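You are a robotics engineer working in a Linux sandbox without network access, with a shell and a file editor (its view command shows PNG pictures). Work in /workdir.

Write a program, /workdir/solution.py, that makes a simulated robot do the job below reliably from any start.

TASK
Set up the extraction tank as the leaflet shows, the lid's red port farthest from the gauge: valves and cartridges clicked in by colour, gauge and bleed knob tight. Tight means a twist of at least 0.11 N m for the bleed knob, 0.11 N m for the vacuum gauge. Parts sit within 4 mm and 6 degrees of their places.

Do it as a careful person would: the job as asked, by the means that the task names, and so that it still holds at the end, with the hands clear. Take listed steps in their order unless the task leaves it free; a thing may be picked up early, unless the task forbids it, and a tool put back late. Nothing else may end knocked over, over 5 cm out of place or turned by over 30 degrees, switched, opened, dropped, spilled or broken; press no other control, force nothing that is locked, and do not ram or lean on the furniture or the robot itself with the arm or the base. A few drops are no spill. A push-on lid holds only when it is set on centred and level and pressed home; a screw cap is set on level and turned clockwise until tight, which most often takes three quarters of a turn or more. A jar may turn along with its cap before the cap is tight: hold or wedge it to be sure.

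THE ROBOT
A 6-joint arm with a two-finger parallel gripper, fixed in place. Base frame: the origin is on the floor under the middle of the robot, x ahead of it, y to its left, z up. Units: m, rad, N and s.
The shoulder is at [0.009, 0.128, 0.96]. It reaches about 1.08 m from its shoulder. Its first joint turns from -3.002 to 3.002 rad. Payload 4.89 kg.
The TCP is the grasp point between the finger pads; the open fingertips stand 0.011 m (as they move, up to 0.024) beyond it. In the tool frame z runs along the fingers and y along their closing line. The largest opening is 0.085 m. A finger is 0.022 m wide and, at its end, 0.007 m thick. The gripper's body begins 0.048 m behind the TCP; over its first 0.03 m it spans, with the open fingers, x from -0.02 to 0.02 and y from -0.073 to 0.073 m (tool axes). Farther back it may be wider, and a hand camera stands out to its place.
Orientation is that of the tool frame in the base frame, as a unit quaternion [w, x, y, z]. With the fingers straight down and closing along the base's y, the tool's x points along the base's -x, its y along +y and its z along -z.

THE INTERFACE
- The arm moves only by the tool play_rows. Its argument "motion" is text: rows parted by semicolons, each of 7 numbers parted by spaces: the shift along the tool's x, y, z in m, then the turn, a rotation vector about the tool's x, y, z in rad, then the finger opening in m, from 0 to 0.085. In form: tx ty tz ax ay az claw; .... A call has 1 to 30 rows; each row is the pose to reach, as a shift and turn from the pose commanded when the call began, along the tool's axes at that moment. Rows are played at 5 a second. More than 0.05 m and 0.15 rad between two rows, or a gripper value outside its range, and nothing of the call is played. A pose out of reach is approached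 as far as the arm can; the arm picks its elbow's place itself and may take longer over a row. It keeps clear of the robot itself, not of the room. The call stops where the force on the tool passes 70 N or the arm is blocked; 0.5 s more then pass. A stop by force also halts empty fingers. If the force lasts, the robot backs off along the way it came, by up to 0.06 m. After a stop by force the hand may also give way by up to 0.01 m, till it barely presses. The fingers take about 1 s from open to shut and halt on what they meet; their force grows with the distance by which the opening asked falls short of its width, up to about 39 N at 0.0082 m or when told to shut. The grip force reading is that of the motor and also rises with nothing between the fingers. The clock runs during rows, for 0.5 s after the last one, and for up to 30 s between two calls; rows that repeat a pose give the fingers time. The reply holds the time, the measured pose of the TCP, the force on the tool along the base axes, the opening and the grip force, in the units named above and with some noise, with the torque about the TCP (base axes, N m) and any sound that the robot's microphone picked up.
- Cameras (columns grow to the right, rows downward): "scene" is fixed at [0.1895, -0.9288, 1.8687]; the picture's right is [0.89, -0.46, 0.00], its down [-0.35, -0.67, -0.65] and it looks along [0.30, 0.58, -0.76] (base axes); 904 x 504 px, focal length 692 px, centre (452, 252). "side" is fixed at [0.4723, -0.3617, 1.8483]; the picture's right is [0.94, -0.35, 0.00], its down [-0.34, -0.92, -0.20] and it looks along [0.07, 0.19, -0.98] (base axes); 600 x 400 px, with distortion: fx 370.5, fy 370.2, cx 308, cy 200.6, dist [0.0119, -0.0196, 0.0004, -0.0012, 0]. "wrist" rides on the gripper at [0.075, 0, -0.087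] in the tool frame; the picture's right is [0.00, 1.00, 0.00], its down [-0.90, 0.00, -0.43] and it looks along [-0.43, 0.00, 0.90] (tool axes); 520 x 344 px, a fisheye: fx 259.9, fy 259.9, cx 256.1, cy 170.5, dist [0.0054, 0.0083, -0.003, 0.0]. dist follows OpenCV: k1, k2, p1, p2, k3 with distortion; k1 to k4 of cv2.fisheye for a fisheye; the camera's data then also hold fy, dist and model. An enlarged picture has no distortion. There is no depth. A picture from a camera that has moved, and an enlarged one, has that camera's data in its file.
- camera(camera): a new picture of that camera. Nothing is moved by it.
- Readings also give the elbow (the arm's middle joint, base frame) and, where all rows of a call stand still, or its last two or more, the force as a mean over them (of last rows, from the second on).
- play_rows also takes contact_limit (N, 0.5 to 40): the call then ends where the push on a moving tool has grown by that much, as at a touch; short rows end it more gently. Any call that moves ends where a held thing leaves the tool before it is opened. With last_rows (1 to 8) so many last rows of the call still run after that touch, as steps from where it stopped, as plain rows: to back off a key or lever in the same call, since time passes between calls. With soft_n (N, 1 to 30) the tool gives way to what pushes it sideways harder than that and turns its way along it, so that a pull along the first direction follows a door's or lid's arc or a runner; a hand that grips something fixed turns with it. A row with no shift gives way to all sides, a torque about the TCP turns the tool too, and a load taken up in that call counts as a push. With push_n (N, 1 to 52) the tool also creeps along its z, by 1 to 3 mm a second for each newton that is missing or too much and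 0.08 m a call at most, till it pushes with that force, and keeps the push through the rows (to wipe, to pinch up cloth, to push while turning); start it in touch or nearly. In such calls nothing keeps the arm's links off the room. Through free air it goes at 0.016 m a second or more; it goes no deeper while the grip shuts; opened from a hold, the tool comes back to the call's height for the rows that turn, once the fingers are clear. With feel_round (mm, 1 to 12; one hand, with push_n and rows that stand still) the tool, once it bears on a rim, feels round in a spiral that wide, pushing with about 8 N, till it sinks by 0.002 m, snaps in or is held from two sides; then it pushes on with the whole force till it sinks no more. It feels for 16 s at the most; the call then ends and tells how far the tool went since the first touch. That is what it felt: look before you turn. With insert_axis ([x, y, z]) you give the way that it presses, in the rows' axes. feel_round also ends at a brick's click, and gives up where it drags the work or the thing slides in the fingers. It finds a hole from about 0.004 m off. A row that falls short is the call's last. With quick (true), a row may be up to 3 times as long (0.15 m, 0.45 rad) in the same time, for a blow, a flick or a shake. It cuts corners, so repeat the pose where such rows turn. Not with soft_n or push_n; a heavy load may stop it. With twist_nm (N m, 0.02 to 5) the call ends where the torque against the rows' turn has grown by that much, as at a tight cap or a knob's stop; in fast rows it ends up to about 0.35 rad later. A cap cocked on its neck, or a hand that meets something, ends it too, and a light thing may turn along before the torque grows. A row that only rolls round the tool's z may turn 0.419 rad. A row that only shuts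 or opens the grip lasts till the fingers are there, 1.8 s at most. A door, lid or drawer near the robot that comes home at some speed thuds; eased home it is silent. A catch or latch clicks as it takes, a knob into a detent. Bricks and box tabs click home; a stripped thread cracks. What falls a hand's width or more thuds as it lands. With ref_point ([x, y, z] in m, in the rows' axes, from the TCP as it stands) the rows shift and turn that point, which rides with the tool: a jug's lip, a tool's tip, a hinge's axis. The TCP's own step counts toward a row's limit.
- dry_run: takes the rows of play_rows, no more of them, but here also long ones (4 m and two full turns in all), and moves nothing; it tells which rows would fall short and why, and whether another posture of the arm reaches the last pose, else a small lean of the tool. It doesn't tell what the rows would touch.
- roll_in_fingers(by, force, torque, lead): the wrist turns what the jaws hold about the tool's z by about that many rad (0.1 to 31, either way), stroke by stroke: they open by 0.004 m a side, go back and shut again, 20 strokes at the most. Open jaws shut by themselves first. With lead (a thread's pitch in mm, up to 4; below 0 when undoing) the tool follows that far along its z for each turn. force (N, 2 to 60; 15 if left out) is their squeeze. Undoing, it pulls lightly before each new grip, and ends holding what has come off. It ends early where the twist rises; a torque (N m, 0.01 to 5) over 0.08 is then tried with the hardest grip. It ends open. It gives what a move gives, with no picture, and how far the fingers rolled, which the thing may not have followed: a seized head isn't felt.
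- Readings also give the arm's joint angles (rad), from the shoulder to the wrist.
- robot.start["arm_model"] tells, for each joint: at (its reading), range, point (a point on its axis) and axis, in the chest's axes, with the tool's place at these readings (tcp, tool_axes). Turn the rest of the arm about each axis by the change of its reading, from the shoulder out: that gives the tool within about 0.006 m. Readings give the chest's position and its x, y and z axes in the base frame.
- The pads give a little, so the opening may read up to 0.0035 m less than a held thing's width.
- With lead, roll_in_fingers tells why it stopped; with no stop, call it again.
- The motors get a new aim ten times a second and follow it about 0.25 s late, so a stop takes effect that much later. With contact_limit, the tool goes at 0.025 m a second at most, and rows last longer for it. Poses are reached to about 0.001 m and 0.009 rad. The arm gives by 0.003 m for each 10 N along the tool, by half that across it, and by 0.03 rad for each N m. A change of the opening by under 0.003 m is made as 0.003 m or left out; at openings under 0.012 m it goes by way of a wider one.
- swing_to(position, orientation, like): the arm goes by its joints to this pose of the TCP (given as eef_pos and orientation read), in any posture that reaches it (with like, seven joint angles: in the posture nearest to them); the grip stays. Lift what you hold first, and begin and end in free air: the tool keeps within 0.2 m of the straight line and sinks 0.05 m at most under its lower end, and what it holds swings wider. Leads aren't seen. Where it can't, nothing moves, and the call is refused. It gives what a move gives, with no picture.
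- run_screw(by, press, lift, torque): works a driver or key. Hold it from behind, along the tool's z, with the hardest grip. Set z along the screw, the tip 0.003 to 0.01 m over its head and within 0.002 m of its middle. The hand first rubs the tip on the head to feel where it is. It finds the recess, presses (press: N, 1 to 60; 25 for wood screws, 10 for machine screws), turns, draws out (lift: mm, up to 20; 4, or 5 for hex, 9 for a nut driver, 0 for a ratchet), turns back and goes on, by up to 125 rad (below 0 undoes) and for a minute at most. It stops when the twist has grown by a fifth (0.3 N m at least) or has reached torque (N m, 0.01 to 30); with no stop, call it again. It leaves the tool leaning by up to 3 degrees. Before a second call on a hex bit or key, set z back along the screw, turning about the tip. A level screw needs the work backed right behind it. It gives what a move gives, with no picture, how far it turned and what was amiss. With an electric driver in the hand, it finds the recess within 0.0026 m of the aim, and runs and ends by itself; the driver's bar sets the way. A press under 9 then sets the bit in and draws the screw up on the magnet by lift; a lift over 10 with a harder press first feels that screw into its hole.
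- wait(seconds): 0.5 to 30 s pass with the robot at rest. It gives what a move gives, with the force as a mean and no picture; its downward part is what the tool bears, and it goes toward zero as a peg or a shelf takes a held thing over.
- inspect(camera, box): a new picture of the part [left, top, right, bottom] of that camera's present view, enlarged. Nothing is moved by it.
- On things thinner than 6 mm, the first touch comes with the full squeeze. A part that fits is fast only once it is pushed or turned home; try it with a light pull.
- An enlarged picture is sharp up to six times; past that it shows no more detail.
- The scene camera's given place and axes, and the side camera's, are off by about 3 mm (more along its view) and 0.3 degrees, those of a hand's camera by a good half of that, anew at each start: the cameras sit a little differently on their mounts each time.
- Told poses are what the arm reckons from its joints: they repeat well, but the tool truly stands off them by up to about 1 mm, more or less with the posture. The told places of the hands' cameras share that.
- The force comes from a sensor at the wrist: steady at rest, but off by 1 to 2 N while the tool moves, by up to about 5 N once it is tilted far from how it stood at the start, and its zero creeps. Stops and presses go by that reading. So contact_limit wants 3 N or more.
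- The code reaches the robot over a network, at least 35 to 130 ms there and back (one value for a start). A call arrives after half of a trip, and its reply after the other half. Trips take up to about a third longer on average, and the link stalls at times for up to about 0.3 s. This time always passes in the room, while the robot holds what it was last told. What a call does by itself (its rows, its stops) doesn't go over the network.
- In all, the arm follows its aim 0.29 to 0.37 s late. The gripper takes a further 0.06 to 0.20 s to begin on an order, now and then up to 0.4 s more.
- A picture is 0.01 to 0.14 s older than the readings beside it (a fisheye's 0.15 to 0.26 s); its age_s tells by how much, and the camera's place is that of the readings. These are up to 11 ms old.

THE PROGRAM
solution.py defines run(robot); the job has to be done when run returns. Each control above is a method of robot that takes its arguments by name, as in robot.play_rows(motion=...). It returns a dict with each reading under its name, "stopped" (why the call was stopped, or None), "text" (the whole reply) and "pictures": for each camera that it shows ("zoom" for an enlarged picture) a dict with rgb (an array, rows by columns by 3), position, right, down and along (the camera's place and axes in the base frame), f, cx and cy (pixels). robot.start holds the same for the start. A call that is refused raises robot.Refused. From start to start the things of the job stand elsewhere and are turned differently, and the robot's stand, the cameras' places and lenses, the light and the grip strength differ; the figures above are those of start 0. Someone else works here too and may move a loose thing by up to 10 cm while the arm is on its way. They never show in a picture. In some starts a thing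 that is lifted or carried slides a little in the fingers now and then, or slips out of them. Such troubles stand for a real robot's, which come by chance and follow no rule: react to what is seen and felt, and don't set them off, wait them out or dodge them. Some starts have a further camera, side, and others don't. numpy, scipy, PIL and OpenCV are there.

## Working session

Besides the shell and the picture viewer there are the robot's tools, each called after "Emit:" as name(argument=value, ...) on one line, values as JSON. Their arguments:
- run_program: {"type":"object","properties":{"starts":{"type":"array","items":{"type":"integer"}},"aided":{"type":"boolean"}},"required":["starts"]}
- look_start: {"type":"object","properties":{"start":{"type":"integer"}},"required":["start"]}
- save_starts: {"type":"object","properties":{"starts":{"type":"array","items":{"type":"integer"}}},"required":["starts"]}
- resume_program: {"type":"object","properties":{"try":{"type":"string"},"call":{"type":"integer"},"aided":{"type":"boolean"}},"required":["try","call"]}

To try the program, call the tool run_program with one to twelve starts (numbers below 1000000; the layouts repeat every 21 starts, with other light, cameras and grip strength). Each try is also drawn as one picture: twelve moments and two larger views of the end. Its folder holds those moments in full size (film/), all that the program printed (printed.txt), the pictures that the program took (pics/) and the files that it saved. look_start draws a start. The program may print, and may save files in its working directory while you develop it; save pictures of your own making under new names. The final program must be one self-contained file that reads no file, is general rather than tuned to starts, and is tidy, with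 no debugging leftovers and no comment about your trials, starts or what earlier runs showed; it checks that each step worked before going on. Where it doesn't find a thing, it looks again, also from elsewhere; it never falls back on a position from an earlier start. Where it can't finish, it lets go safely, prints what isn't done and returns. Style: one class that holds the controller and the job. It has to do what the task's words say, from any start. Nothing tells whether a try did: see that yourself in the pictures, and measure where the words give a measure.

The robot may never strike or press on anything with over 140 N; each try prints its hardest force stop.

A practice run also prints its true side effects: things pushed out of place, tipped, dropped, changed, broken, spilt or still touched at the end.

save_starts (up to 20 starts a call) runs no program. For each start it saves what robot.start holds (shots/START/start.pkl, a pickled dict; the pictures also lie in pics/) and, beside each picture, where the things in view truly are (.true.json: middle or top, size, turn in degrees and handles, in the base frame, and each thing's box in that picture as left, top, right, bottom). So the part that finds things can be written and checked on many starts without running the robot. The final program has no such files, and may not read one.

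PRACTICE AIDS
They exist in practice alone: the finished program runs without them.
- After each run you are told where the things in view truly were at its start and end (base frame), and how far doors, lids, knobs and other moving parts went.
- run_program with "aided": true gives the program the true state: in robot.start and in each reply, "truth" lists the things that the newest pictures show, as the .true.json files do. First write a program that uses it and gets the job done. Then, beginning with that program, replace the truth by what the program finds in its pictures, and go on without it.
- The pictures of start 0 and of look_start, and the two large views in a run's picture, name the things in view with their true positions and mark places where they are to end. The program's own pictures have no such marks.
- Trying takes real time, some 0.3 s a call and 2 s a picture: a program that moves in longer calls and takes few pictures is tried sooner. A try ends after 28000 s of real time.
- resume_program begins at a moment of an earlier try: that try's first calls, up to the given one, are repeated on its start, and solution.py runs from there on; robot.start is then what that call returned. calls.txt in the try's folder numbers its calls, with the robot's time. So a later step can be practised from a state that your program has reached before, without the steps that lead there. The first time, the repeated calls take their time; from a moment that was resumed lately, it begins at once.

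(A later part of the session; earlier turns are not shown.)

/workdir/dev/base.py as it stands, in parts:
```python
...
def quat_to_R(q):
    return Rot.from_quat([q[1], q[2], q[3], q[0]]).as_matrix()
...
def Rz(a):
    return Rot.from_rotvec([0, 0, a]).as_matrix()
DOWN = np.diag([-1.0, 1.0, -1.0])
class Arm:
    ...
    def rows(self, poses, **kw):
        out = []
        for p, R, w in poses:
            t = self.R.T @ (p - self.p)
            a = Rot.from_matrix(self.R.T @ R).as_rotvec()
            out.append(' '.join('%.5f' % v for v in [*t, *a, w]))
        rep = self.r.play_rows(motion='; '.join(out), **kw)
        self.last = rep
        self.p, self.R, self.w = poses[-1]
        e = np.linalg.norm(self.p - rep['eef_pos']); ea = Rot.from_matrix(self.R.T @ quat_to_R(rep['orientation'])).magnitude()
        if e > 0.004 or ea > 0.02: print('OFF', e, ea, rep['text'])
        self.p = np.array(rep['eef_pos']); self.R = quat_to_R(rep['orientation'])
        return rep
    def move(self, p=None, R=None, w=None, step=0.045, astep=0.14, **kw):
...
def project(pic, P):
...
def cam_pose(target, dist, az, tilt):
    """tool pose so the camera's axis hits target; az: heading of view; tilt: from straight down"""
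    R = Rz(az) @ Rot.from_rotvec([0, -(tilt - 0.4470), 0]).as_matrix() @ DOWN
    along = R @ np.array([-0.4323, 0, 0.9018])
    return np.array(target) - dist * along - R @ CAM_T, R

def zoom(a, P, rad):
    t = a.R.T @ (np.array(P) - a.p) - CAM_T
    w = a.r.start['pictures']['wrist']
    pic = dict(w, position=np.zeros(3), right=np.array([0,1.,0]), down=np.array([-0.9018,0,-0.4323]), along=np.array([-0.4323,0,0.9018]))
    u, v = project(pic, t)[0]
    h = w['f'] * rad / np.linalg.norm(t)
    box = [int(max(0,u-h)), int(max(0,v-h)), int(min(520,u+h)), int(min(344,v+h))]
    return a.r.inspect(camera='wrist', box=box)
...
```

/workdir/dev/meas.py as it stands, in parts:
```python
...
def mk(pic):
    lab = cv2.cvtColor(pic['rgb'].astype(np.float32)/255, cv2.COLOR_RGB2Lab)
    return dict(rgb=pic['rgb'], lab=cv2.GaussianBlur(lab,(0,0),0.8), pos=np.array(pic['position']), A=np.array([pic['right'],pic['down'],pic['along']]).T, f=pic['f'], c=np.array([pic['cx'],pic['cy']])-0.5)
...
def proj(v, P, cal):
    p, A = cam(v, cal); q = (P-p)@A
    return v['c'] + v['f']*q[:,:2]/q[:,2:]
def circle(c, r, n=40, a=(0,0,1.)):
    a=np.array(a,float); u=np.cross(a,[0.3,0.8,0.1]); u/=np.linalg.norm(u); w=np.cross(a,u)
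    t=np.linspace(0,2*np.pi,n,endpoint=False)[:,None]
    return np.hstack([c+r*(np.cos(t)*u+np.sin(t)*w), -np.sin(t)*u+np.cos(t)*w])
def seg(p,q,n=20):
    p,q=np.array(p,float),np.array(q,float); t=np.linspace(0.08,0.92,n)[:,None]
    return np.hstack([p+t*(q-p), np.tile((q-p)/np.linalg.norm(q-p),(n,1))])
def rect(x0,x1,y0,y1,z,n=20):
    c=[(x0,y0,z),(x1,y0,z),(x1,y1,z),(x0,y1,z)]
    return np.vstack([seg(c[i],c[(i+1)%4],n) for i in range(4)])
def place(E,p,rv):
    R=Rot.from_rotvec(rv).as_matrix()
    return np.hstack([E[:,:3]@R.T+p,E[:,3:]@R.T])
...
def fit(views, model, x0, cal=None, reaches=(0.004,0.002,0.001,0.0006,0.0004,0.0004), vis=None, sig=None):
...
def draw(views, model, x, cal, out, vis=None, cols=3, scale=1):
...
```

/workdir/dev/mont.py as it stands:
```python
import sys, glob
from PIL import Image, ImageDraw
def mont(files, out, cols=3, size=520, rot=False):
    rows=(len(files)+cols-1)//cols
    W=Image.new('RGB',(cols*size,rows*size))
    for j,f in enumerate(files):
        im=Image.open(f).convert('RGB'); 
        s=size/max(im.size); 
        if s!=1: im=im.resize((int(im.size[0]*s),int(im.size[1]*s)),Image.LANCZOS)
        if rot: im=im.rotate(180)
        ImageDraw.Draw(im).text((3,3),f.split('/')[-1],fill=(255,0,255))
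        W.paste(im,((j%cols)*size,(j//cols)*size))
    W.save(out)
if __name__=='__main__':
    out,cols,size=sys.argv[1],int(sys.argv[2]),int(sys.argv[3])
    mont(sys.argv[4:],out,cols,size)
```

View /workdir/pics/a.png

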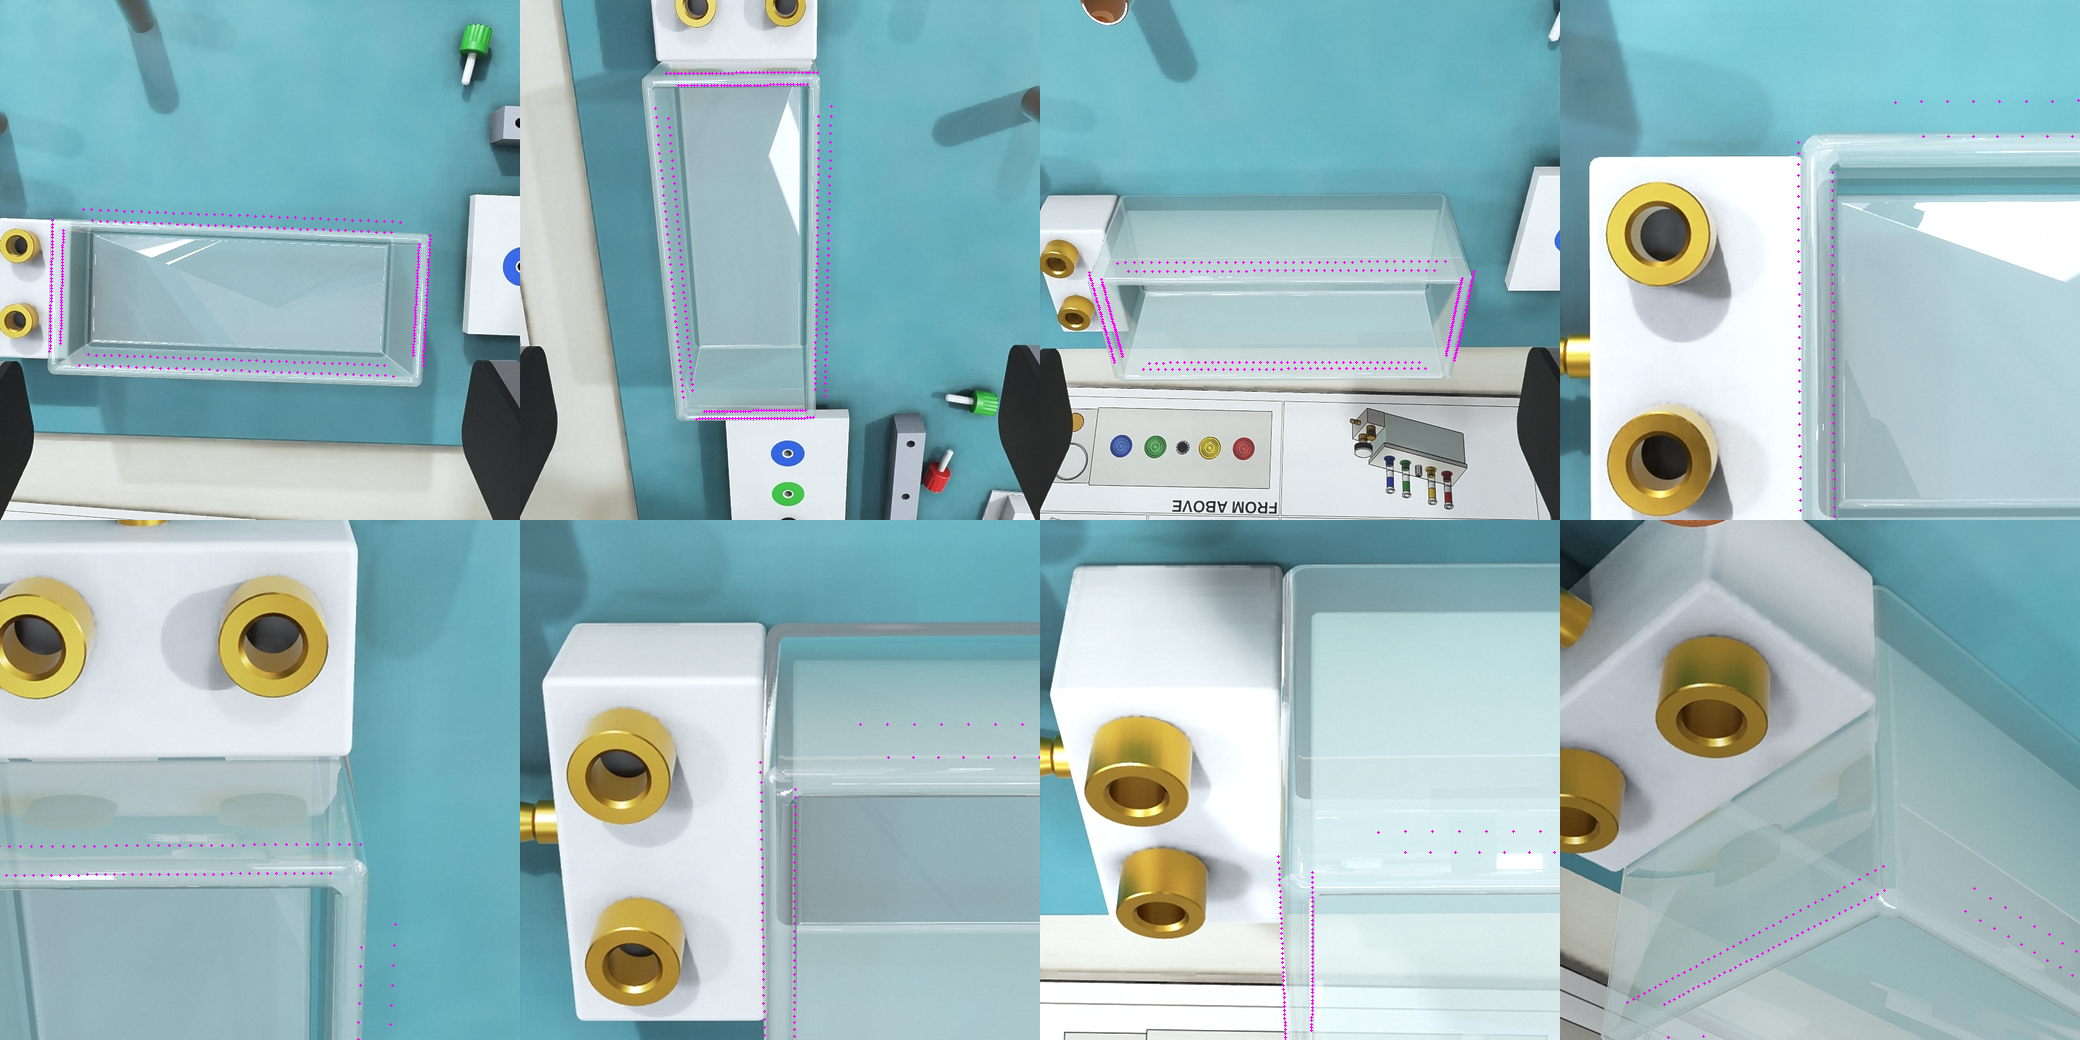

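```bash
cd /workdir; cat > dev/m3.py <<'EOF'
import sys,json,glob; sys.path.insert(0,'dev')
from meas import *
np.set_printoptions(precision=2,suppress=True,linewidth=160)
log=pickle.load(open('runs/005_start0/log.pkl','rb'))
V=lambda n:[mk(p) for k,p,r in log if k==n]
def F(n):
    d=json.load(open(f'runs/004_start0/pics/{n}_zoom.json')); d['rgb']=cv2.imread(f'runs/004_start0/pics/{n}_zoom.png')[...,::-1].copy(); return mk(d)
cal=np.load('dev/cal5.npy')
def tank(x,eye):
    return place(np.vstack([rect(-x[4],x[4],-x[5],x[5],0,40),rect(-x[6],x[6],-x[7],x[7],0,40)]),x[:3],[0,0,x[3]])
best=[]
for z in (0.822,0.826):
  for xx in (0.792,0.794):
    x0=[xx,-0.150,z,0,0.040,0.101,0.036,0.097]
    x,e=fit(V('tank')+V('block')+[F('065'),F('071'),F('077')],tank,x0,cal,reaches=(0.002,0.002,0.001,0.0006)); print('tank',x*1000,e); best.append((e,x))
xt=min(best,key=lambda b:b[0])[1]
def block(x,eye):
    return rect(x[0],x[1],x[2],x[3],x[4])
xb,e=fit(V('block')+V('tank'),block,[0.752,0.832,-0.296,-0.252,0.786],cal,reaches=(0.003,0.002,0.001,0.0006)); print('block',xb*1000,e)
m=lambda x,eye:np.vstack([tank(xt,eye),block(xb,eye)])
draw(V('tank')[:1]+[V('block')[i] for i in (1,5)],m,x,cal,'pics/a.png',cols=3)
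EOF
python3 dev/m3.py
```

```text
tank [ 790.91 -150.32  824.34   -2.09   39.39  101.82   34.08   96.51] 0.3449116994096231
tank [ 793.72 -150.42  825.06   -2.91   39.36  101.57   36.71   96.48] 0.388821470170112
tank [ 793.38 -150.47  827.1    -1.7    41.74  101.84   36.42   96.47] 0.28337835054311217
tank [ 794.84 -150.47  827.06   -2.46   40.32  101.85   37.87   96.48] 0.33311415852980764
block [ 751.06  834.87 -296.46 -252.98  785.51] 0.48469663319203987
```

View /workdir/pics/a.png

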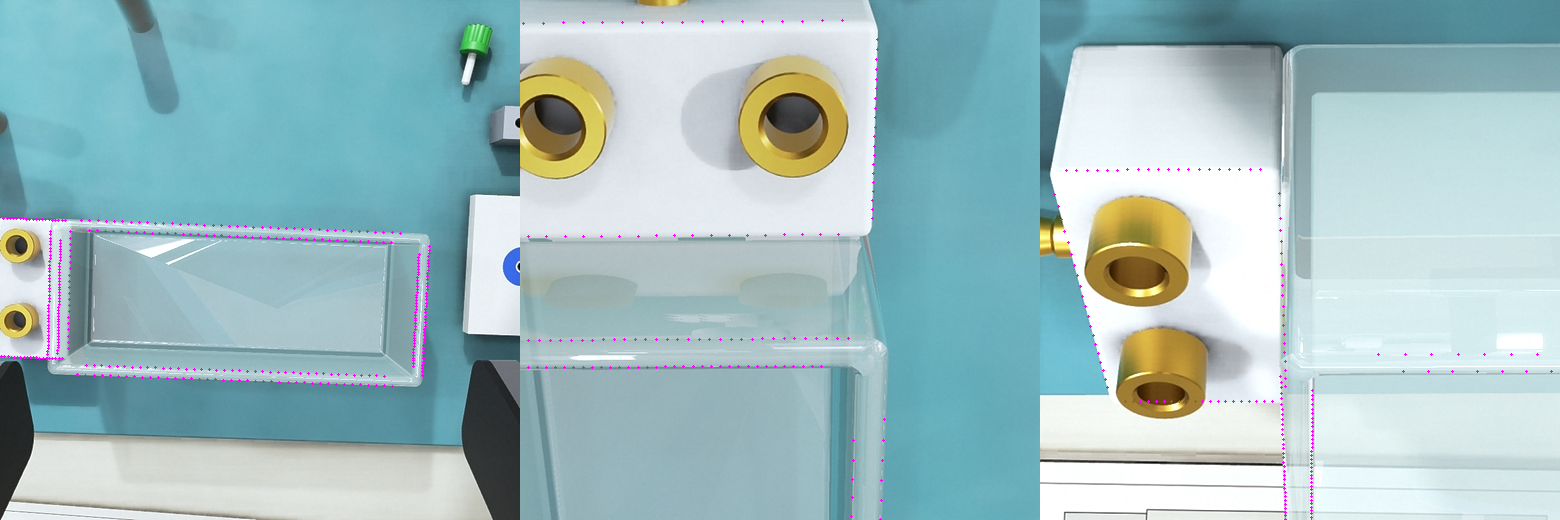

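```bash
cd /workdir; cat > dev/m4.py <<'EOF'
import sys,json,glob; sys.path.insert(0,'dev')
from meas import *
np.set_printoptions(precision=2,suppress=True,linewidth=160)
log=pickle.load(open('runs/005_start0/log.pkl','rb'))
V=lambda n:[mk(p) for k,p,r in log if k==n]
def F(n):
    d=json.load(open(f'runs/004_start0/pics/{n}_zoom.json')); d['rgb']=cv2.imread(f'runs/004_start0/pics/{n}_zoom.png')[...,::-1].copy(); return mk(d)
cal=np.load('dev/cal5.npy'); O=np.array([0.793,-0.1504,0.747])
def ortho(vs,z,x0,x1,y0,y1,res=0.001):
    X,Y=np.meshgrid(np.arange(x0,x1,res),np.arange(y0,y1,res),indexing='ij'); P=np.c_[X.ravel(),Y.ravel(),np.full(X.size,z)]+O
    out=np.zeros(X.shape+(3,),np.uint8)
    for v in vs:
        u=proj(v,P,cal).reshape(X.shape+(2,)).astype(np.float32); im=cv2.remap(v['rgb'],u[...,0],u[...,1],cv2.INTER_LINEAR); m=im.any(2); out[m]=im[m]
    return out
res={}
def stand(name,vs,cx,cy,hx,hy,z,holes,r):
    def m(x,eye):
        return np.vstack([rect(x[0]-x[2],x[0]+x[2],x[1]-x[3],x[1]+x[3],x[4])]+[circle([x[0],x[1]+h,x[4]],x[5]) for h in holes])+np.r_[O,0,0,0]
    x,e=fit(vs,m,[cx,cy,hx,hy,z,r],cal,reaches=(0.005,0.004,0.003,0.002,0.001,0.0006)); print(name,x*1000,e); res[name]=m(x,0)
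S=V('stands')+[F('107')]
stand('valve',V('lid')+V('holder'),-0.115,0.25,0.01,0.088,0.022,[-.078,-.026,.078],0.003)
stand('cart',S+V('yC'),-0.125,-0.288,0.01,0.088,0.012,[-.078,.026,.078],0.0025)
stand('knob',S+V('gauge'),-0.045,-0.3,0.012,0.052,0.014,[-.04,.04],0.0055)
stand('vial',S,-0.19,-0.3,0.017,0.095,0.016,[-.078,-.026,.026,.078],0.0105)
m=lambda x,eye:np.vstack(list(res.values()))
draw(S[:2]+V('lid')[2:3],m,0,cal,'pics/a.png',cols=3)
im=ortho(V('tank')[:1]+V('holder')[:1]+V('lid')[:1]+S[:1],0,-0.32,0.16,-0.48,0.45)
for y in range(-450,450,50): cv2.putText(im,str(y),(y+480,10),0,0.35,(255,0,255)); cv2.line(im,(y+480,0),(y+480,480),(255,0,255),1) if y%200==0 else 0
for x in range(-300,160,50): cv2.putText(im,str(x),(0,x+320),0,0.35,(255,0,255)); cv2.line(im,(0,x+320),(930,x+320),(255,0,255),1) if x%100==0 else 0
a=cv2.imread('pics/a.png'); b=np.zeros((im.shape[0],a.shape[1],3),np.uint8); b[:,:im.shape[1]]=im[...,::-1]
cv2.imwrite('pics/a.png',np.vstack([a,b]))
EOF
python3 dev/m4.py
```

```text
valve [-114.53  250.19   10.23   88.15   23.65    3.02] 0.34784506715015934
cart [-125.06 -288.16    9.77   87.62   13.19    2.52] 0.3704280752023653
knob [ -45.06 -300.27   12.63   52.58   13.92    5.58] 0.31177173105758227
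vial [-189.72 -297.43   12.37   97.55   14.61   12.91] 0.4990598775821531
```

View /workdir/pics/a.png

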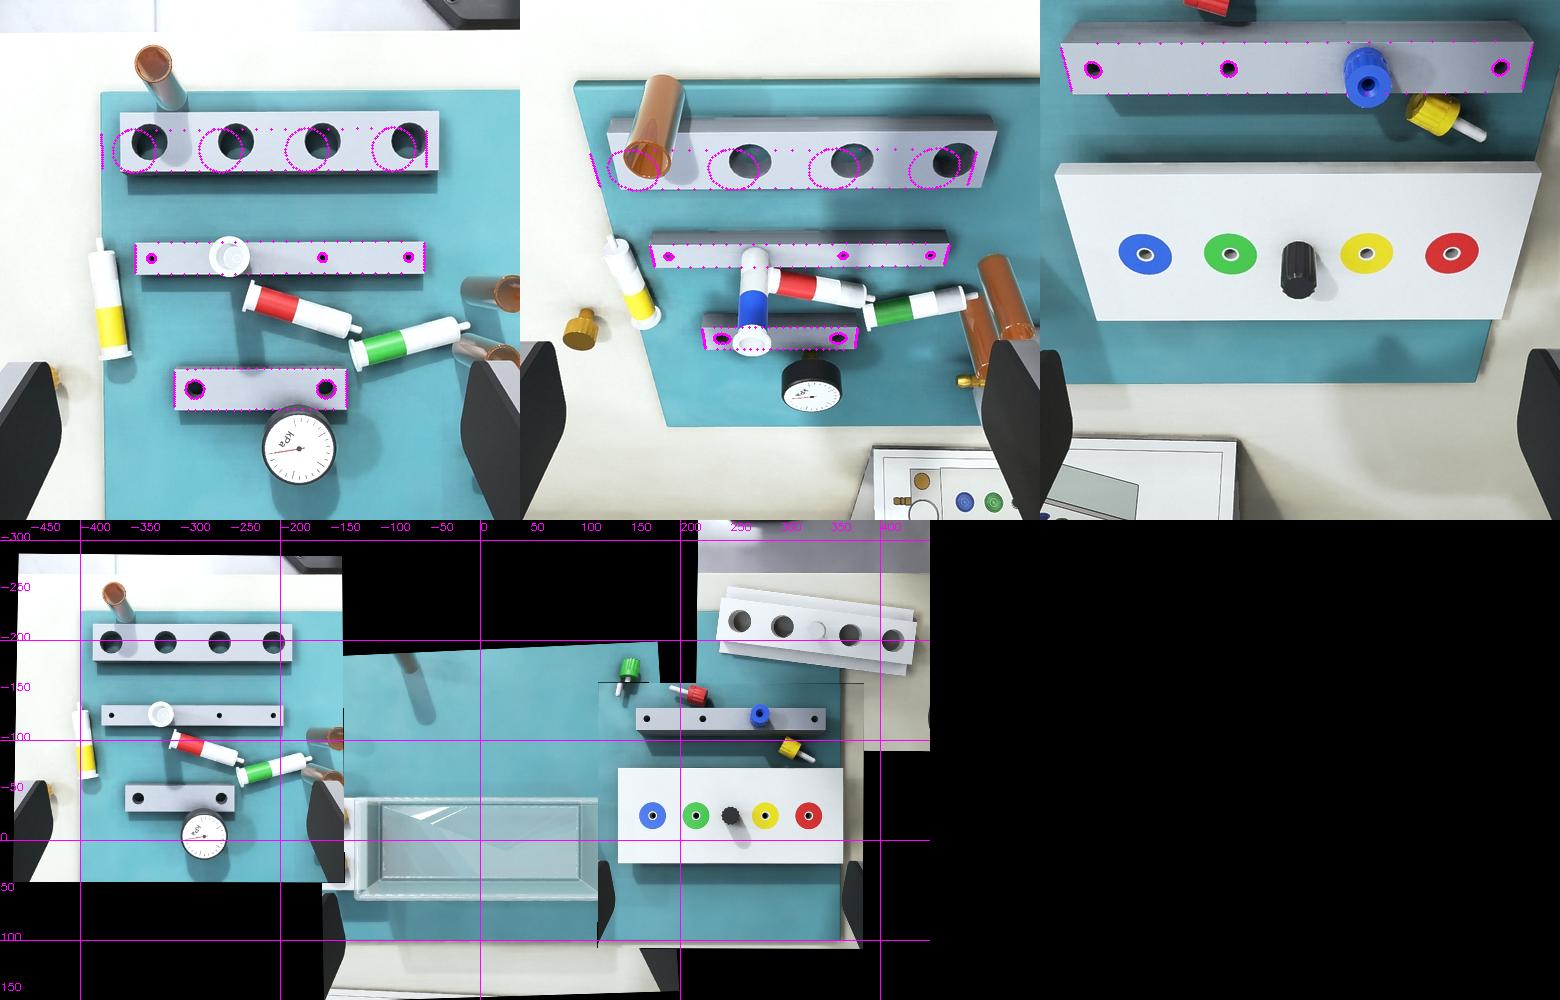

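```bash
cd /workdir; cat > dev/m5.py <<'EOF'
import sys,json,glob; sys.path.insert(0,'dev')
from meas import *
np.set_printoptions(precision=2,suppress=True,linewidth=160)
log=pickle.load(open('runs/005_start0/log.pkl','rb'))
V=lambda n:[mk(p) for k,p,r in log if k==n]
def F(n):
    d=json.load(open(f'runs/004_start0/pics/{n}_zoom.json')); d['rgb']=cv2.imread(f'runs/004_start0/pics/{n}_zoom.png')[...,::-1].copy(); return mk(d)
cal=np.load('dev/cal5.npy'); O=np.array([0.793,-0.1504,0.747])
def mvial(x,eye):
    return np.vstack([rect(x[0]-x[2],x[0]+x[2],x[1]-x[3],x[1]+x[3],x[4])]+[circle([x[0],x[1]+h,x[4]],x[5]) for h in [-.078,-.026,.026,.078]])+np.r_[O,0,0,0]
print('vialstand',fit(V('stands'),mvial,[-0.195,-0.288,0.0175,0.0955,0.015,0.0105],cal)[0]*1000)
def rev(a0, extra=()):
    a0=np.array(a0,float); a0/=np.linalg.norm(a0); u=np.cross(a0,[0.3,0.8,0.1]); u/=np.linalg.norm(u); w=np.cross(a0,u)
    def parts(x):
        a=a0+x[3]*u+x[4]*w; a/=np.linalg.norm(a); d=x[5:].reshape(-1,2); z=np.r_[0,d[:,0]]
        return x[:3],a,[(z[i],z[i+1],d[i,1]) for i in range(len(d))]
    def model(x,eye):
        c,a,S=parts(x); E=[]
        e=eye-c; e=e-a*(e@a); D=np.linalg.norm(e); e/=D; s=np.cross(a,e)
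        for z0,z1,r in S:
            E+=[circle(c+a*z0,r,30,a),circle(c+a*z1,r,30,a)]
            for sg in (-1,1):
                o=r*(r/D*e+sg*np.sqrt(1-(r/D)**2)*s); E.append(seg(c+a*z0+o,c+a*z1+o,max(2,n_[len(E)//4])))
        return np.vstack(E)
    def vis(x,E,eye):
        c,a,S=parts(x); d=eye-E[:,:3]; d/=np.linalg.norm(d,axis=1)[:,None]
        P=E[:,None,:3]+d[:,None]*np.arange(0.0003,0.08,0.0004)[None,:,None]-c
        z=P@a; r=np.linalg.norm(P-z[...,None]*a,axis=2); hid=np.zeros(len(E),bool)
        for z0,z1,rr in S: hid|=((z>z0-1e-4)&(z<z1+1e-4)&(r<rr-2e-4)).any(1)
        return ~hid*1.
    return model,vis
n_=[10]*10
ims=[]
def do(name,vs,c,a,dims,pick):
    m,vis=rev(a); x0=np.r_[c,0,0,np.array(dims).ravel()/1000]
    x,e=fit(vs,m,x0,cal,reaches=(0.003,0.002,0.0015,0.001,0.0006,0.0004),vis=vis,sig=np.r_[[.02]*3,.1,.1,[.002]*(len(x0)-5)]); print(name,x*1000,e)
    draw([vs[i] for i in pick],m,x,cal,'pics/t.png',vis,cols=1); ims.append(cv2.imread('pics/t.png'))
d=lambda a:np.array([np.cos(np.radians(a)),np.sin(np.radians(a)),0])
do('cart',V('yC')+V('stands'),np.array([0.691,-0.544,0.756])-0.037*d(8),d(8)+[0,0,.035],[(8,2.1),(27,7.8),(42,7.8),(66,7.8),(72,7.8),(74,10)],[0,1])
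do('knob',V('knob'),[0.743,-0.586,0.739],[0,0,1],[(9,4.8),(11,6),(26,11)],[1,2])
do('gauge',V('gauge')+V('stands'),[0.775,-0.428,0.747],[0,0,1],[(10,4.8),(22,7),(42,21)],[1,2])
do('vial',V('vial')+[F('059')],[0.617,-0.221,0.747],[0,0,1],[(56,10)],[0,1])
cv2.imwrite('pics/a.png',cv2.resize(np.hstack(ims),None,fx=0.75,fy=0.75,interpolation=cv2.INTER_AREA))
do('valve',[F('041'),F('023'),F('017'),F('065'),V('lid')[3],V('tank')[0]],np.array([0.635,-0.006,0.756])+0.018*d(-7),-d(-7),[(20,2.5),(24,8),(36,8.3)],[0])
do('valve',[F('053'),F('023'),F('029')]+V('lid'),[0.678,0.126,0.750],[0,0,1],[(20,2.5),(24,8),(36,8.3)],[0])
EOF
python3 dev/m5.py
```

```text
vialstand [-195.16 -288.25   17.75   95.73   14.87   10.73]
cart [ 655.12 -549.36  756.25   -1.23    5.89    8.6     2.12   26.52    7.88   42.49    7.8    66.42    7.9    73.45    7.79   73.44    9.96] 0.35669778079162184
knob [ 742.76 -586.5   741.36   -8.03   -4.75    9.59    4.95   13.13    7.14   25.07   10.78] 0.5169891732625562
gauge [ 774.67 -429.22  749.49   15.18  -36.78    1.02    4.97   22.18    0.06   40.61   19.99] 0.40273567278481226
vial [ 617.15 -221.53  749.3     1.87    0.47   54.76    9.87] 0.44605227693752536
valve [651.51  -9.9  756.96  14.07 -79.52  18.72   2.55  23.79   8.52  34.85   8.4 ] 0.43386635651667194
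valve [678.17 125.93 751.64  -3.61   3.82  18.92   3.07  18.89   8.37  34.77   8.34] 0.39671678011991895
```

View /workdir/pics/a.png

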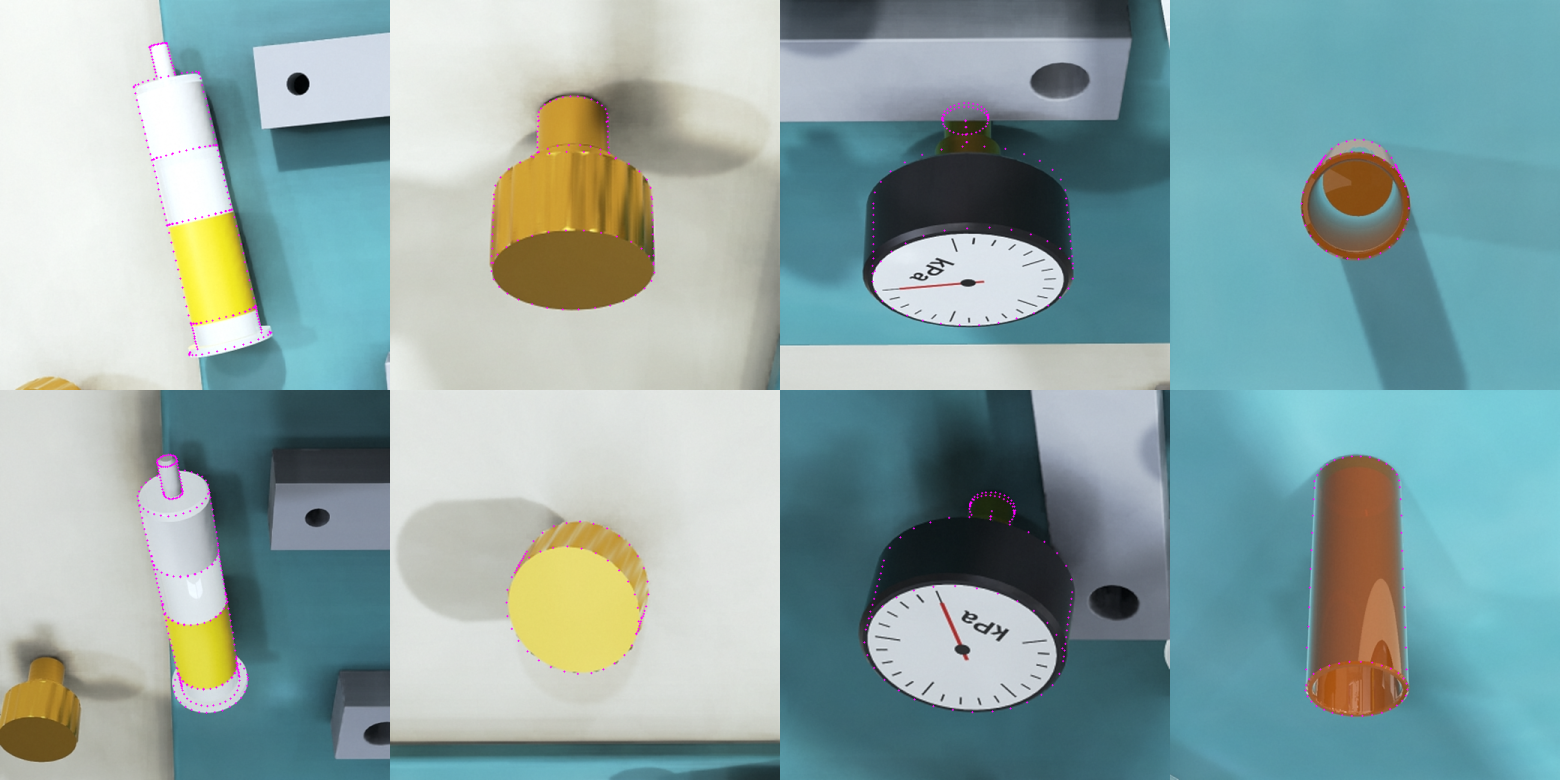

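```bash
cd /workdir; cat >> dev/base.py <<'EOF'
def brief(tag, r):
    extra = [l for l in r['text'].split('\n') if l.split(':')[0] not in ('clock','eef_pos','orientation','ft_force','torque','width','grip_force','joint angles','elbow','chest position','chest axes',"joints allow a turn about the tool's z of")]
    print(tag, r['eef_pos'], 'j7', r['joint angles'][6], 'F', r['ft_force'], 'T', r['torque'], 'w', r['width'], r['grip_force'], r['stopped'], extra)
def sync(a, r):
    a.p = np.array(r['eef_pos']); a.R = quat_to_R(r['orientation']); return r
def goto(a, p, R, w=None, safe=0.93):
    a.move([a.p[0], a.p[1], max(a.p[2], safe)])
    a.move([p[0], p[1], max(p[2], safe)], R, w)
    a.move(p, R)
    return a.move(p, R)
def where(a, name):
    r = a.r.camera(camera='wrist')
    print('   ', [(t['name'], t['centre'], t['yaw'], t['tilt']) for t in r['truth'] if name in t['name']])
EOF
sed -i "s/if e > 0.004 or ea > 0.02: print('OFF', e, ea, rep\['text'\])/if 'out of reach' in rep['text']: print('OFF', e, ea)/" dev/base.py
cat dev/base.py > solution.py; cat >> solution.py <<'EOF'

def run(robot):
    a = Arm(robot)
    O = np.array([0.792, -0.05, 0.748])
    for name, src, top, dia, port, depth, yaw in (('knob', [0.747,-0.39], 0.777, 0.022, O + [-0.026,-0.13,0], 0.011, 0.0), ('gauge', [0.747,-0.31], 0.793, 0.042, O + [0.018,-0.13,0], 0.010, 1.57)):
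        R = Rz(yaw) @ DOWN
        z = top - depth + 0.024
        goto(a, [*src, z], R, dia + 0.012)
        brief('grip', a.move(w=0.0))
        brief('grip', a.move())
        a.move(a.p + [0,0,0.03]); where(a, name)
        goto(a, [port[0], port[1], z + 0.06], R)
        where(a, name)
        brief('touch', a.move(a.p - [0,0,0.03], contact_limit=4, step=0.002)); where(a, name)
        brief('wait', robot.wait(seconds=0.5))
        if name == 'knob':
            for k in range(5):
                r = sync(a, robot.roll_in_fingers(by=3.0, force=30, torque=0.15, lead=1.5)); brief('roll', r); where(a, name)
            a.w = dia + 0.008
        else:
            for k in range(4):
                poses = [(a.p, a.R @ Rz(0.1 * i), 0.0) for i in range(1, 6)]
                brief('turn', a.rows(poses, push_n=4, twist_nm=0.15)); where(a, name)
                a.move(w=dia + 0.008); a.move(R=a.R @ Rz(-0.5)); brief('grip', a.move(w=0.0))
            a.move(w=dia + 0.008)
        sc = robot.start['pictures']['scene']; u, v = project(sc, port + [0,0,0.07])[0]
        robot.inspect(camera='scene', box=[int(u-70), int(v-40), int(u+70), int(v+40)])
        a.move(a.p + [0,0,0.08])
    p, R = cam_pose(port + [-0.02,0,0.06], 0.25, 0.6, 1.0)
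    goto(a, p, R, 0.085); zoom(a, port + [-0.02,0,0.06], 0.06)
EOF
```

```text
(no output)
```

Emit:
run_program(starts=[2], aided=true)

```text
start 2: the program ran to its end; ended at 92 s after 72 calls; force stops 0; side effects: none; picture: runs/006_start2/film.png
truly, at the start (base frame, m): vial holder middle [0.602, 0.195, 0.781], turned -90.0 degrees; collecting vial middle [0.646, -0.232, 0.776], turned 125.0 degrees; collecting vial middle [0.799, -0.352, 0.776], turned -108.0 degrees; collecting vial middle [0.71, -0.226, 0.776], turned -146.0 degrees; collecting vial middle [0.847, -0.324, 0.776], turned 126.0 degrees; tank lid middle [0.767, 0.2, 0.776], turned -90.0 degrees; red flow valve middle [0.677, 0.174, 0.768], turned -90.0 degrees; red cartridge middle [0.667, -0.312, 0.788], turned -90.0 degrees; yellow flow valve middle [0.677, 0.278, 0.768], turned -90.0 degrees; yellow cartridge middle [0.695, -0.4, 0.757], turned -109.0 degrees; green flow valve middle [0.675, 0.089, 0.756], turned 158.0 degrees; green cartridge middle [0.624, -0.165, 0.757], turned -109.0 degrees; blue flow valve middle [0.677, 0.226, 0.768], turned -90.0 degrees; blue cartridge middle [0.632, -0.375, 0.757], turned 90.0 degrees; bleed knob middle [0.747, -0.39, 0.764], turned -90.0 degrees; vacuum gauge middle [0.747, -0.31, 0.772], turned -90.0 degrees
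truly, at the end (base frame, m): vial holder middle [0.602, 0.195, 0.781], turned -90.0 degrees; collecting vial middle [0.646, -0.232, 0.776], turned 125.0 degrees; collecting vial middle [0.799, -0.352, 0.776], turned -108.0 degrees; collecting vial middle [0.71, -0.226, 0.776], turned -146.0 degrees; collecting vial middle [0.847, -0.324, 0.776], turned 126.0 degrees; tank lid middle [0.767, 0.2, 0.776], turned -90.0 degrees; red flow valve middle [0.677, 0.174, 0.768], turned -90.0 degrees; red cartridge middle [0.667, -0.312, 0.788], turned -90.0 degrees; yellow flow valve middle [0.677, 0.278, 0.768], turned -90.0 degrees; yellow cartridge middle [0.693, -0.399, 0.757], turned 169.0 degrees; green flow valve middle [0.675, 0.089, 0.757], turned -14.0 degrees; green cartridge middle [0.622, -0.164, 0.757], turned 169.0 degrees; blue flow valve middle [0.677, 0.226, 0.768], turned -90.0 degrees; blue cartridge middle [0.634, -0.375, 0.757], turned 8.0 degrees; bleed knob middle [0.747, -0.39, 0.764], turned -89.0 degrees; vacuum gauge middle [0.747, -0.31, 0.772], turned -90.0 degrees
 ['mean force: [-0.4, 0.44, 0.85]', 'fingers rolled: 0.0', 'strokes: 0', 'stopped: the jaws are shut, and hold nothing']
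    [('bleed knob', [0.747, -0.39, 0.764], -89.0, 0)]
roll [0.7659, -0.18, 0.822] j7 -0.436 F [-0.5, 0.4, 0.9] T [-0.04, -0.04, 0.0] w 0.0 34.9 the jaws are shut, and hold nothing ['mean force: [-0.39, 0.42, 0.86]', 'fingers rolled: 0.0', 'strokes: 0', 'stopped: the jaws are shut, and hold nothing']
    [('bleed knob', [0.747, -0.39, 0.764], -89.0, 0)]
grip [0.7476, -0.3101, 0.8075] j7 -2.176 F [-0.9, 0.6, 0.5] T [-0.07, -0.11, -0.02] w 0.042 42.9 None ['mean force: [-0.77, 0.45, 0.43]']
grip [0.7476, -0.3101, 0.8075] j7 -2.176 F [-0.8, 0.4, 0.4] T [-0.04, -0.09, -0.03] w 0.042 43.1 None ['mean force: [-0.8, 0.5, 0.36]']
    [('vacuum gauge', [0.747, -0.31, 0.772], -90.0, 0)]
    [('vacuum gauge', [0.747, -0.31, 0.772], -90.0, 0)]
touch [0.8098, -0.1805, 0.8366] j7 -1.984 F [-0.6, 0.7, 0.5] T [-0.09, -0.08, -0.01] w 0.0 35.4 None []
    [('vacuum gauge', [0.747, -0.31, 0.772], -90.0, 0)]
wait [0.8097, -0.1803, 0.8367] j7 -1.984 F [-0.6, 0.6, 0.5] T [-0.08, -0.08, 0.0] w 0.0 35.6 None ['mean force: [-0.63, 0.67, 0.54]']
turn [0.8098, -0.18, 0.8315] j7 -1.482 F [-0.3, 0.7, 1.0] T [-0.09, -0.02, 0.01] w 0.0 35.8 None []
    [('vacuum gauge', [0.747, -0.31, 0.772], -90.0, 0)]
grip [0.8098, -0.1799, 0.8315] j7 -1.984 F [-0.2, 0.3, 1.3] T [-0.04, 0.0, 0.0] w 0.0 35.2 None ['mean force: [-0.34, 0.4, 1.06]']
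turn [0.8095, -0.18, 0.8256] j7 -1.482 F [-0.7, 0.9, 0.6] T [-0.12, -0.1, -0.01] w 0.0 35.3 None []
    [('vacuum gauge', [0.747, -0.31, 0.772], -90.0, 0)]
grip [0.8094, -0.1799, 0.8256] j7 -1.981 F [-0.2, 1.0, -0.1] T [-0.14, -0.02, 0.01] w 0.0 34.4 None ['mean force: [-0.34, 0.95, -0.1]']
turn [0.8099, -0.1801, 0.8219] j7 -1.48 F [-0.7, 1.6, 4.2] T [-0.13, -0.2, 0.02] w 0.0 34.4 None []
    [('vacuum gauge', [0.747, -0.31, 0.772], -90.0, 0)]
grip [0.8096, -0.1802, 0.8222] j7 -1.983 F [-0.6, 0.6, 1.5] T [-0.08, -0.06, -0.02] w 0.0 31.1 stopped in row 1: the held thing left the tool; the commanded pose is now the measured one ['mean force: [-1.29, 0.4, 2.88]', 'stopped in row 1: the held thing left the tool; the commanded pose is now the measured one']
turn [0.8099, -0.1801, 0.8221] j7 -1.487 F [-0.5, 0.1, 4.4] T [-0.01, 0.0, 0.03] w 0.0 31.1 None []
    [('vacuum gauge', [0.747, -0.31, 0.772], -90.0, 0)]
grip [0.8101, -0.1798, 0.8201] j7 -1.986 F [-0.4, 0.5, 0.9] T [-0.02, 0.21, -0.02] w 0.0199 44.7 None ['mean force: [-0.25, 0.48, 0.44]']
```

```bash
cd /workdir; cut -c1-330 runs/006_start2/printed.txt | head -12
```

```text
grip [0.7473, -0.3906, 0.7897] j7 -0.681 F [-0.6, 0.4, 1.1] T [-0.05, -0.11, 0.0] w 0.022 44.1 None ['mean force: [-0.46, 0.52, 0.97]']
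grip [0.7473, -0.3906, 0.7897] j7 -0.681 F [-0.4, 0.5, 1.2] T [-0.07, -0.08, 0.0] w 0.022 43.8 None ['mean force: [-0.41, 0.52, 1.12]']
    [('bleed knob', [0.747, -0.391, 0.765], -89.0, 0)]
    [('bleed knob', [0.747, -0.39, 0.764], -89.0, 0)]
touch [0.7658, -0.18, 0.822] j7 -0.436 F [-0.4, 0.6, 1.0] T [-0.07, -0.05, 0.0] w 0.0 35.5 stopped in row 16: the force on the tool changed by as much as was asked; the commanded pose now lies on the row's line, as far along as the tool got ["stopped in row 16: the force on the tool changed by as much as was asked; the commanded
    [('bleed knob', [0.747, -0.39, 0.764], -89.0, 0)]
wait [0.7659, -0.18, 0.822] j7 -0.436 F [-0.4, 0.7, 0.9] T [-0.08, -0.03, 0.0] w 0.0 35.3 None ['mean force: [-0.47, 0.5, 0.94]']
roll [0.7659, -0.18, 0.822] j7 -0.436 F [-0.5, 0.7, 0.6] T [-0.07, -0.04, 0.0] w 0.0 35.2 the jaws are shut, and hold nothing ['mean force: [-0.39, 0.5, 0.85]', 'fingers rolled: 0.0', 'strokes: 0', 'stopped: the jaws are shut, and hold nothing']
    [('bleed knob', [0.747, -0.39, 0.764], -89.0, 0)]
roll [0.7659, -0.18, 0.822] j7 -0.436 F [-0.5, 0.6, 0.7] T [-0.06, -0.04, 0.01] w 0.0 35.7 the jaws are shut, and hold nothing ['mean force: [-0.42, 0.52, 0.83]', 'fingers rolled: 0.0', 'strokes: 0', 'stopped: the jaws are shut, and hold nothing']
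    [('bleed knob', [0.747, -0.39, 0.764], -89.0, 0)]
roll [0.7659, -0.18, 0.822] j7 -0.436 F [-0.4, 0.6, 0.6] T [-0.07, -0.03, 0.0] w 0.0 35.4 the jaws are shut, and hold nothing ['mean force: [-0.43, 0.49, 0.82]', 'fingers rolled: 0.0', 'strokes: 0', 'stopped: the jaws are shut, and hold nothing']
```

```bash
cd /workdir; head -14 runs/006_start2/calls.txt | tr '\n' ';'; ls runs/006_start2/pics | grep png | tr '\n' ' '; python3 dev/mont.py pics/a.png 2 520 $(ls runs/006_start2/pics/*wrist.png | sed -n '2p;3p')
```

```text
1 0.9 s play_rows;2 4.3 s play_rows;3 6.6 s play_rows;4 7.5 s play_rows;5 9.0 s play_rows;6 9.9 s play_rows;7 10.9 s play_rows;8 10.9 s camera;9 11.6 s play_rows;10 13.5 s play_rows;11 15.4 s play_rows;12 16.3 s play_rows;13 16.4 s camera;14 20.5 s play_rows;000_scene.png 000_side.png 000_wrist.png 009_wrist.png 015_wrist.png 018_wrist.png 021_wrist.png 024_wrist.png 026_wrist.png 028_wrist.png 031_wrist.png 032_zoom.png 043_wrist.png 049_wrist.png 051_wrist.png 055_wrist.png 061_wrist.png 067_wrist.png 073_wrist.png 079_zoom.png 087_zoom.png 
```

View /workdir/pics/a.png

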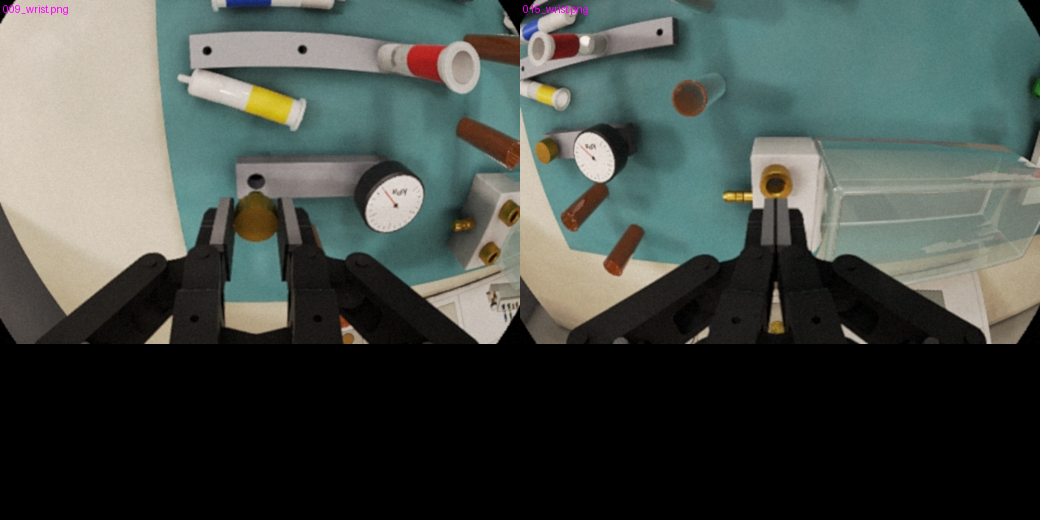

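```bash
cd /workdir; cat dev/base.py > solution.py; cat >> solution.py <<'EOF'

def run(robot):
    a = Arm(robot)
    T = {t['name']: t for t in robot.start['truth']}
    for name, dia in (('bleed knob', 0.022), ('vacuum gauge', 0.042)):
        for step, cmd in ((0.045, 0.0), (0.005, 0.0), (0.045, dia - 0.0085), (0.045, 0.0)):
            t = T[name]; R = DOWN if dia < 0.03 else Rz(1.57) @ DOWN
            z = t['foot_top_z'][1] - 0.011 + 0.024
            if np.linalg.norm(a.p[:2] - t['centre'][:2]) > 0.01: goto(a, [*t['centre'][:2], z], R, dia + 0.012)
            a.move([*t['centre'][:2], z], R, dia + 0.012)
            a.move(w=cmd)
            r = a.move(a.p + [0,0,0.006], step=step); w0 = r['width']
            r = a.move(a.p + [0,0,0.024], step=step); w1 = r['width']; s1 = r['stopped']
            r = robot.wait(seconds=1.0)
            print(name, step, cmd, w0, w1, s1, r['width'], r['grip_force'], r['stopped']); where(a, name)
            if r['width'] > dia - 0.003: a.move([*t['centre'][:2], z], step=0.005)
            a.move(w=dia + 0.012)
EOF
```

```text
(no output)
```

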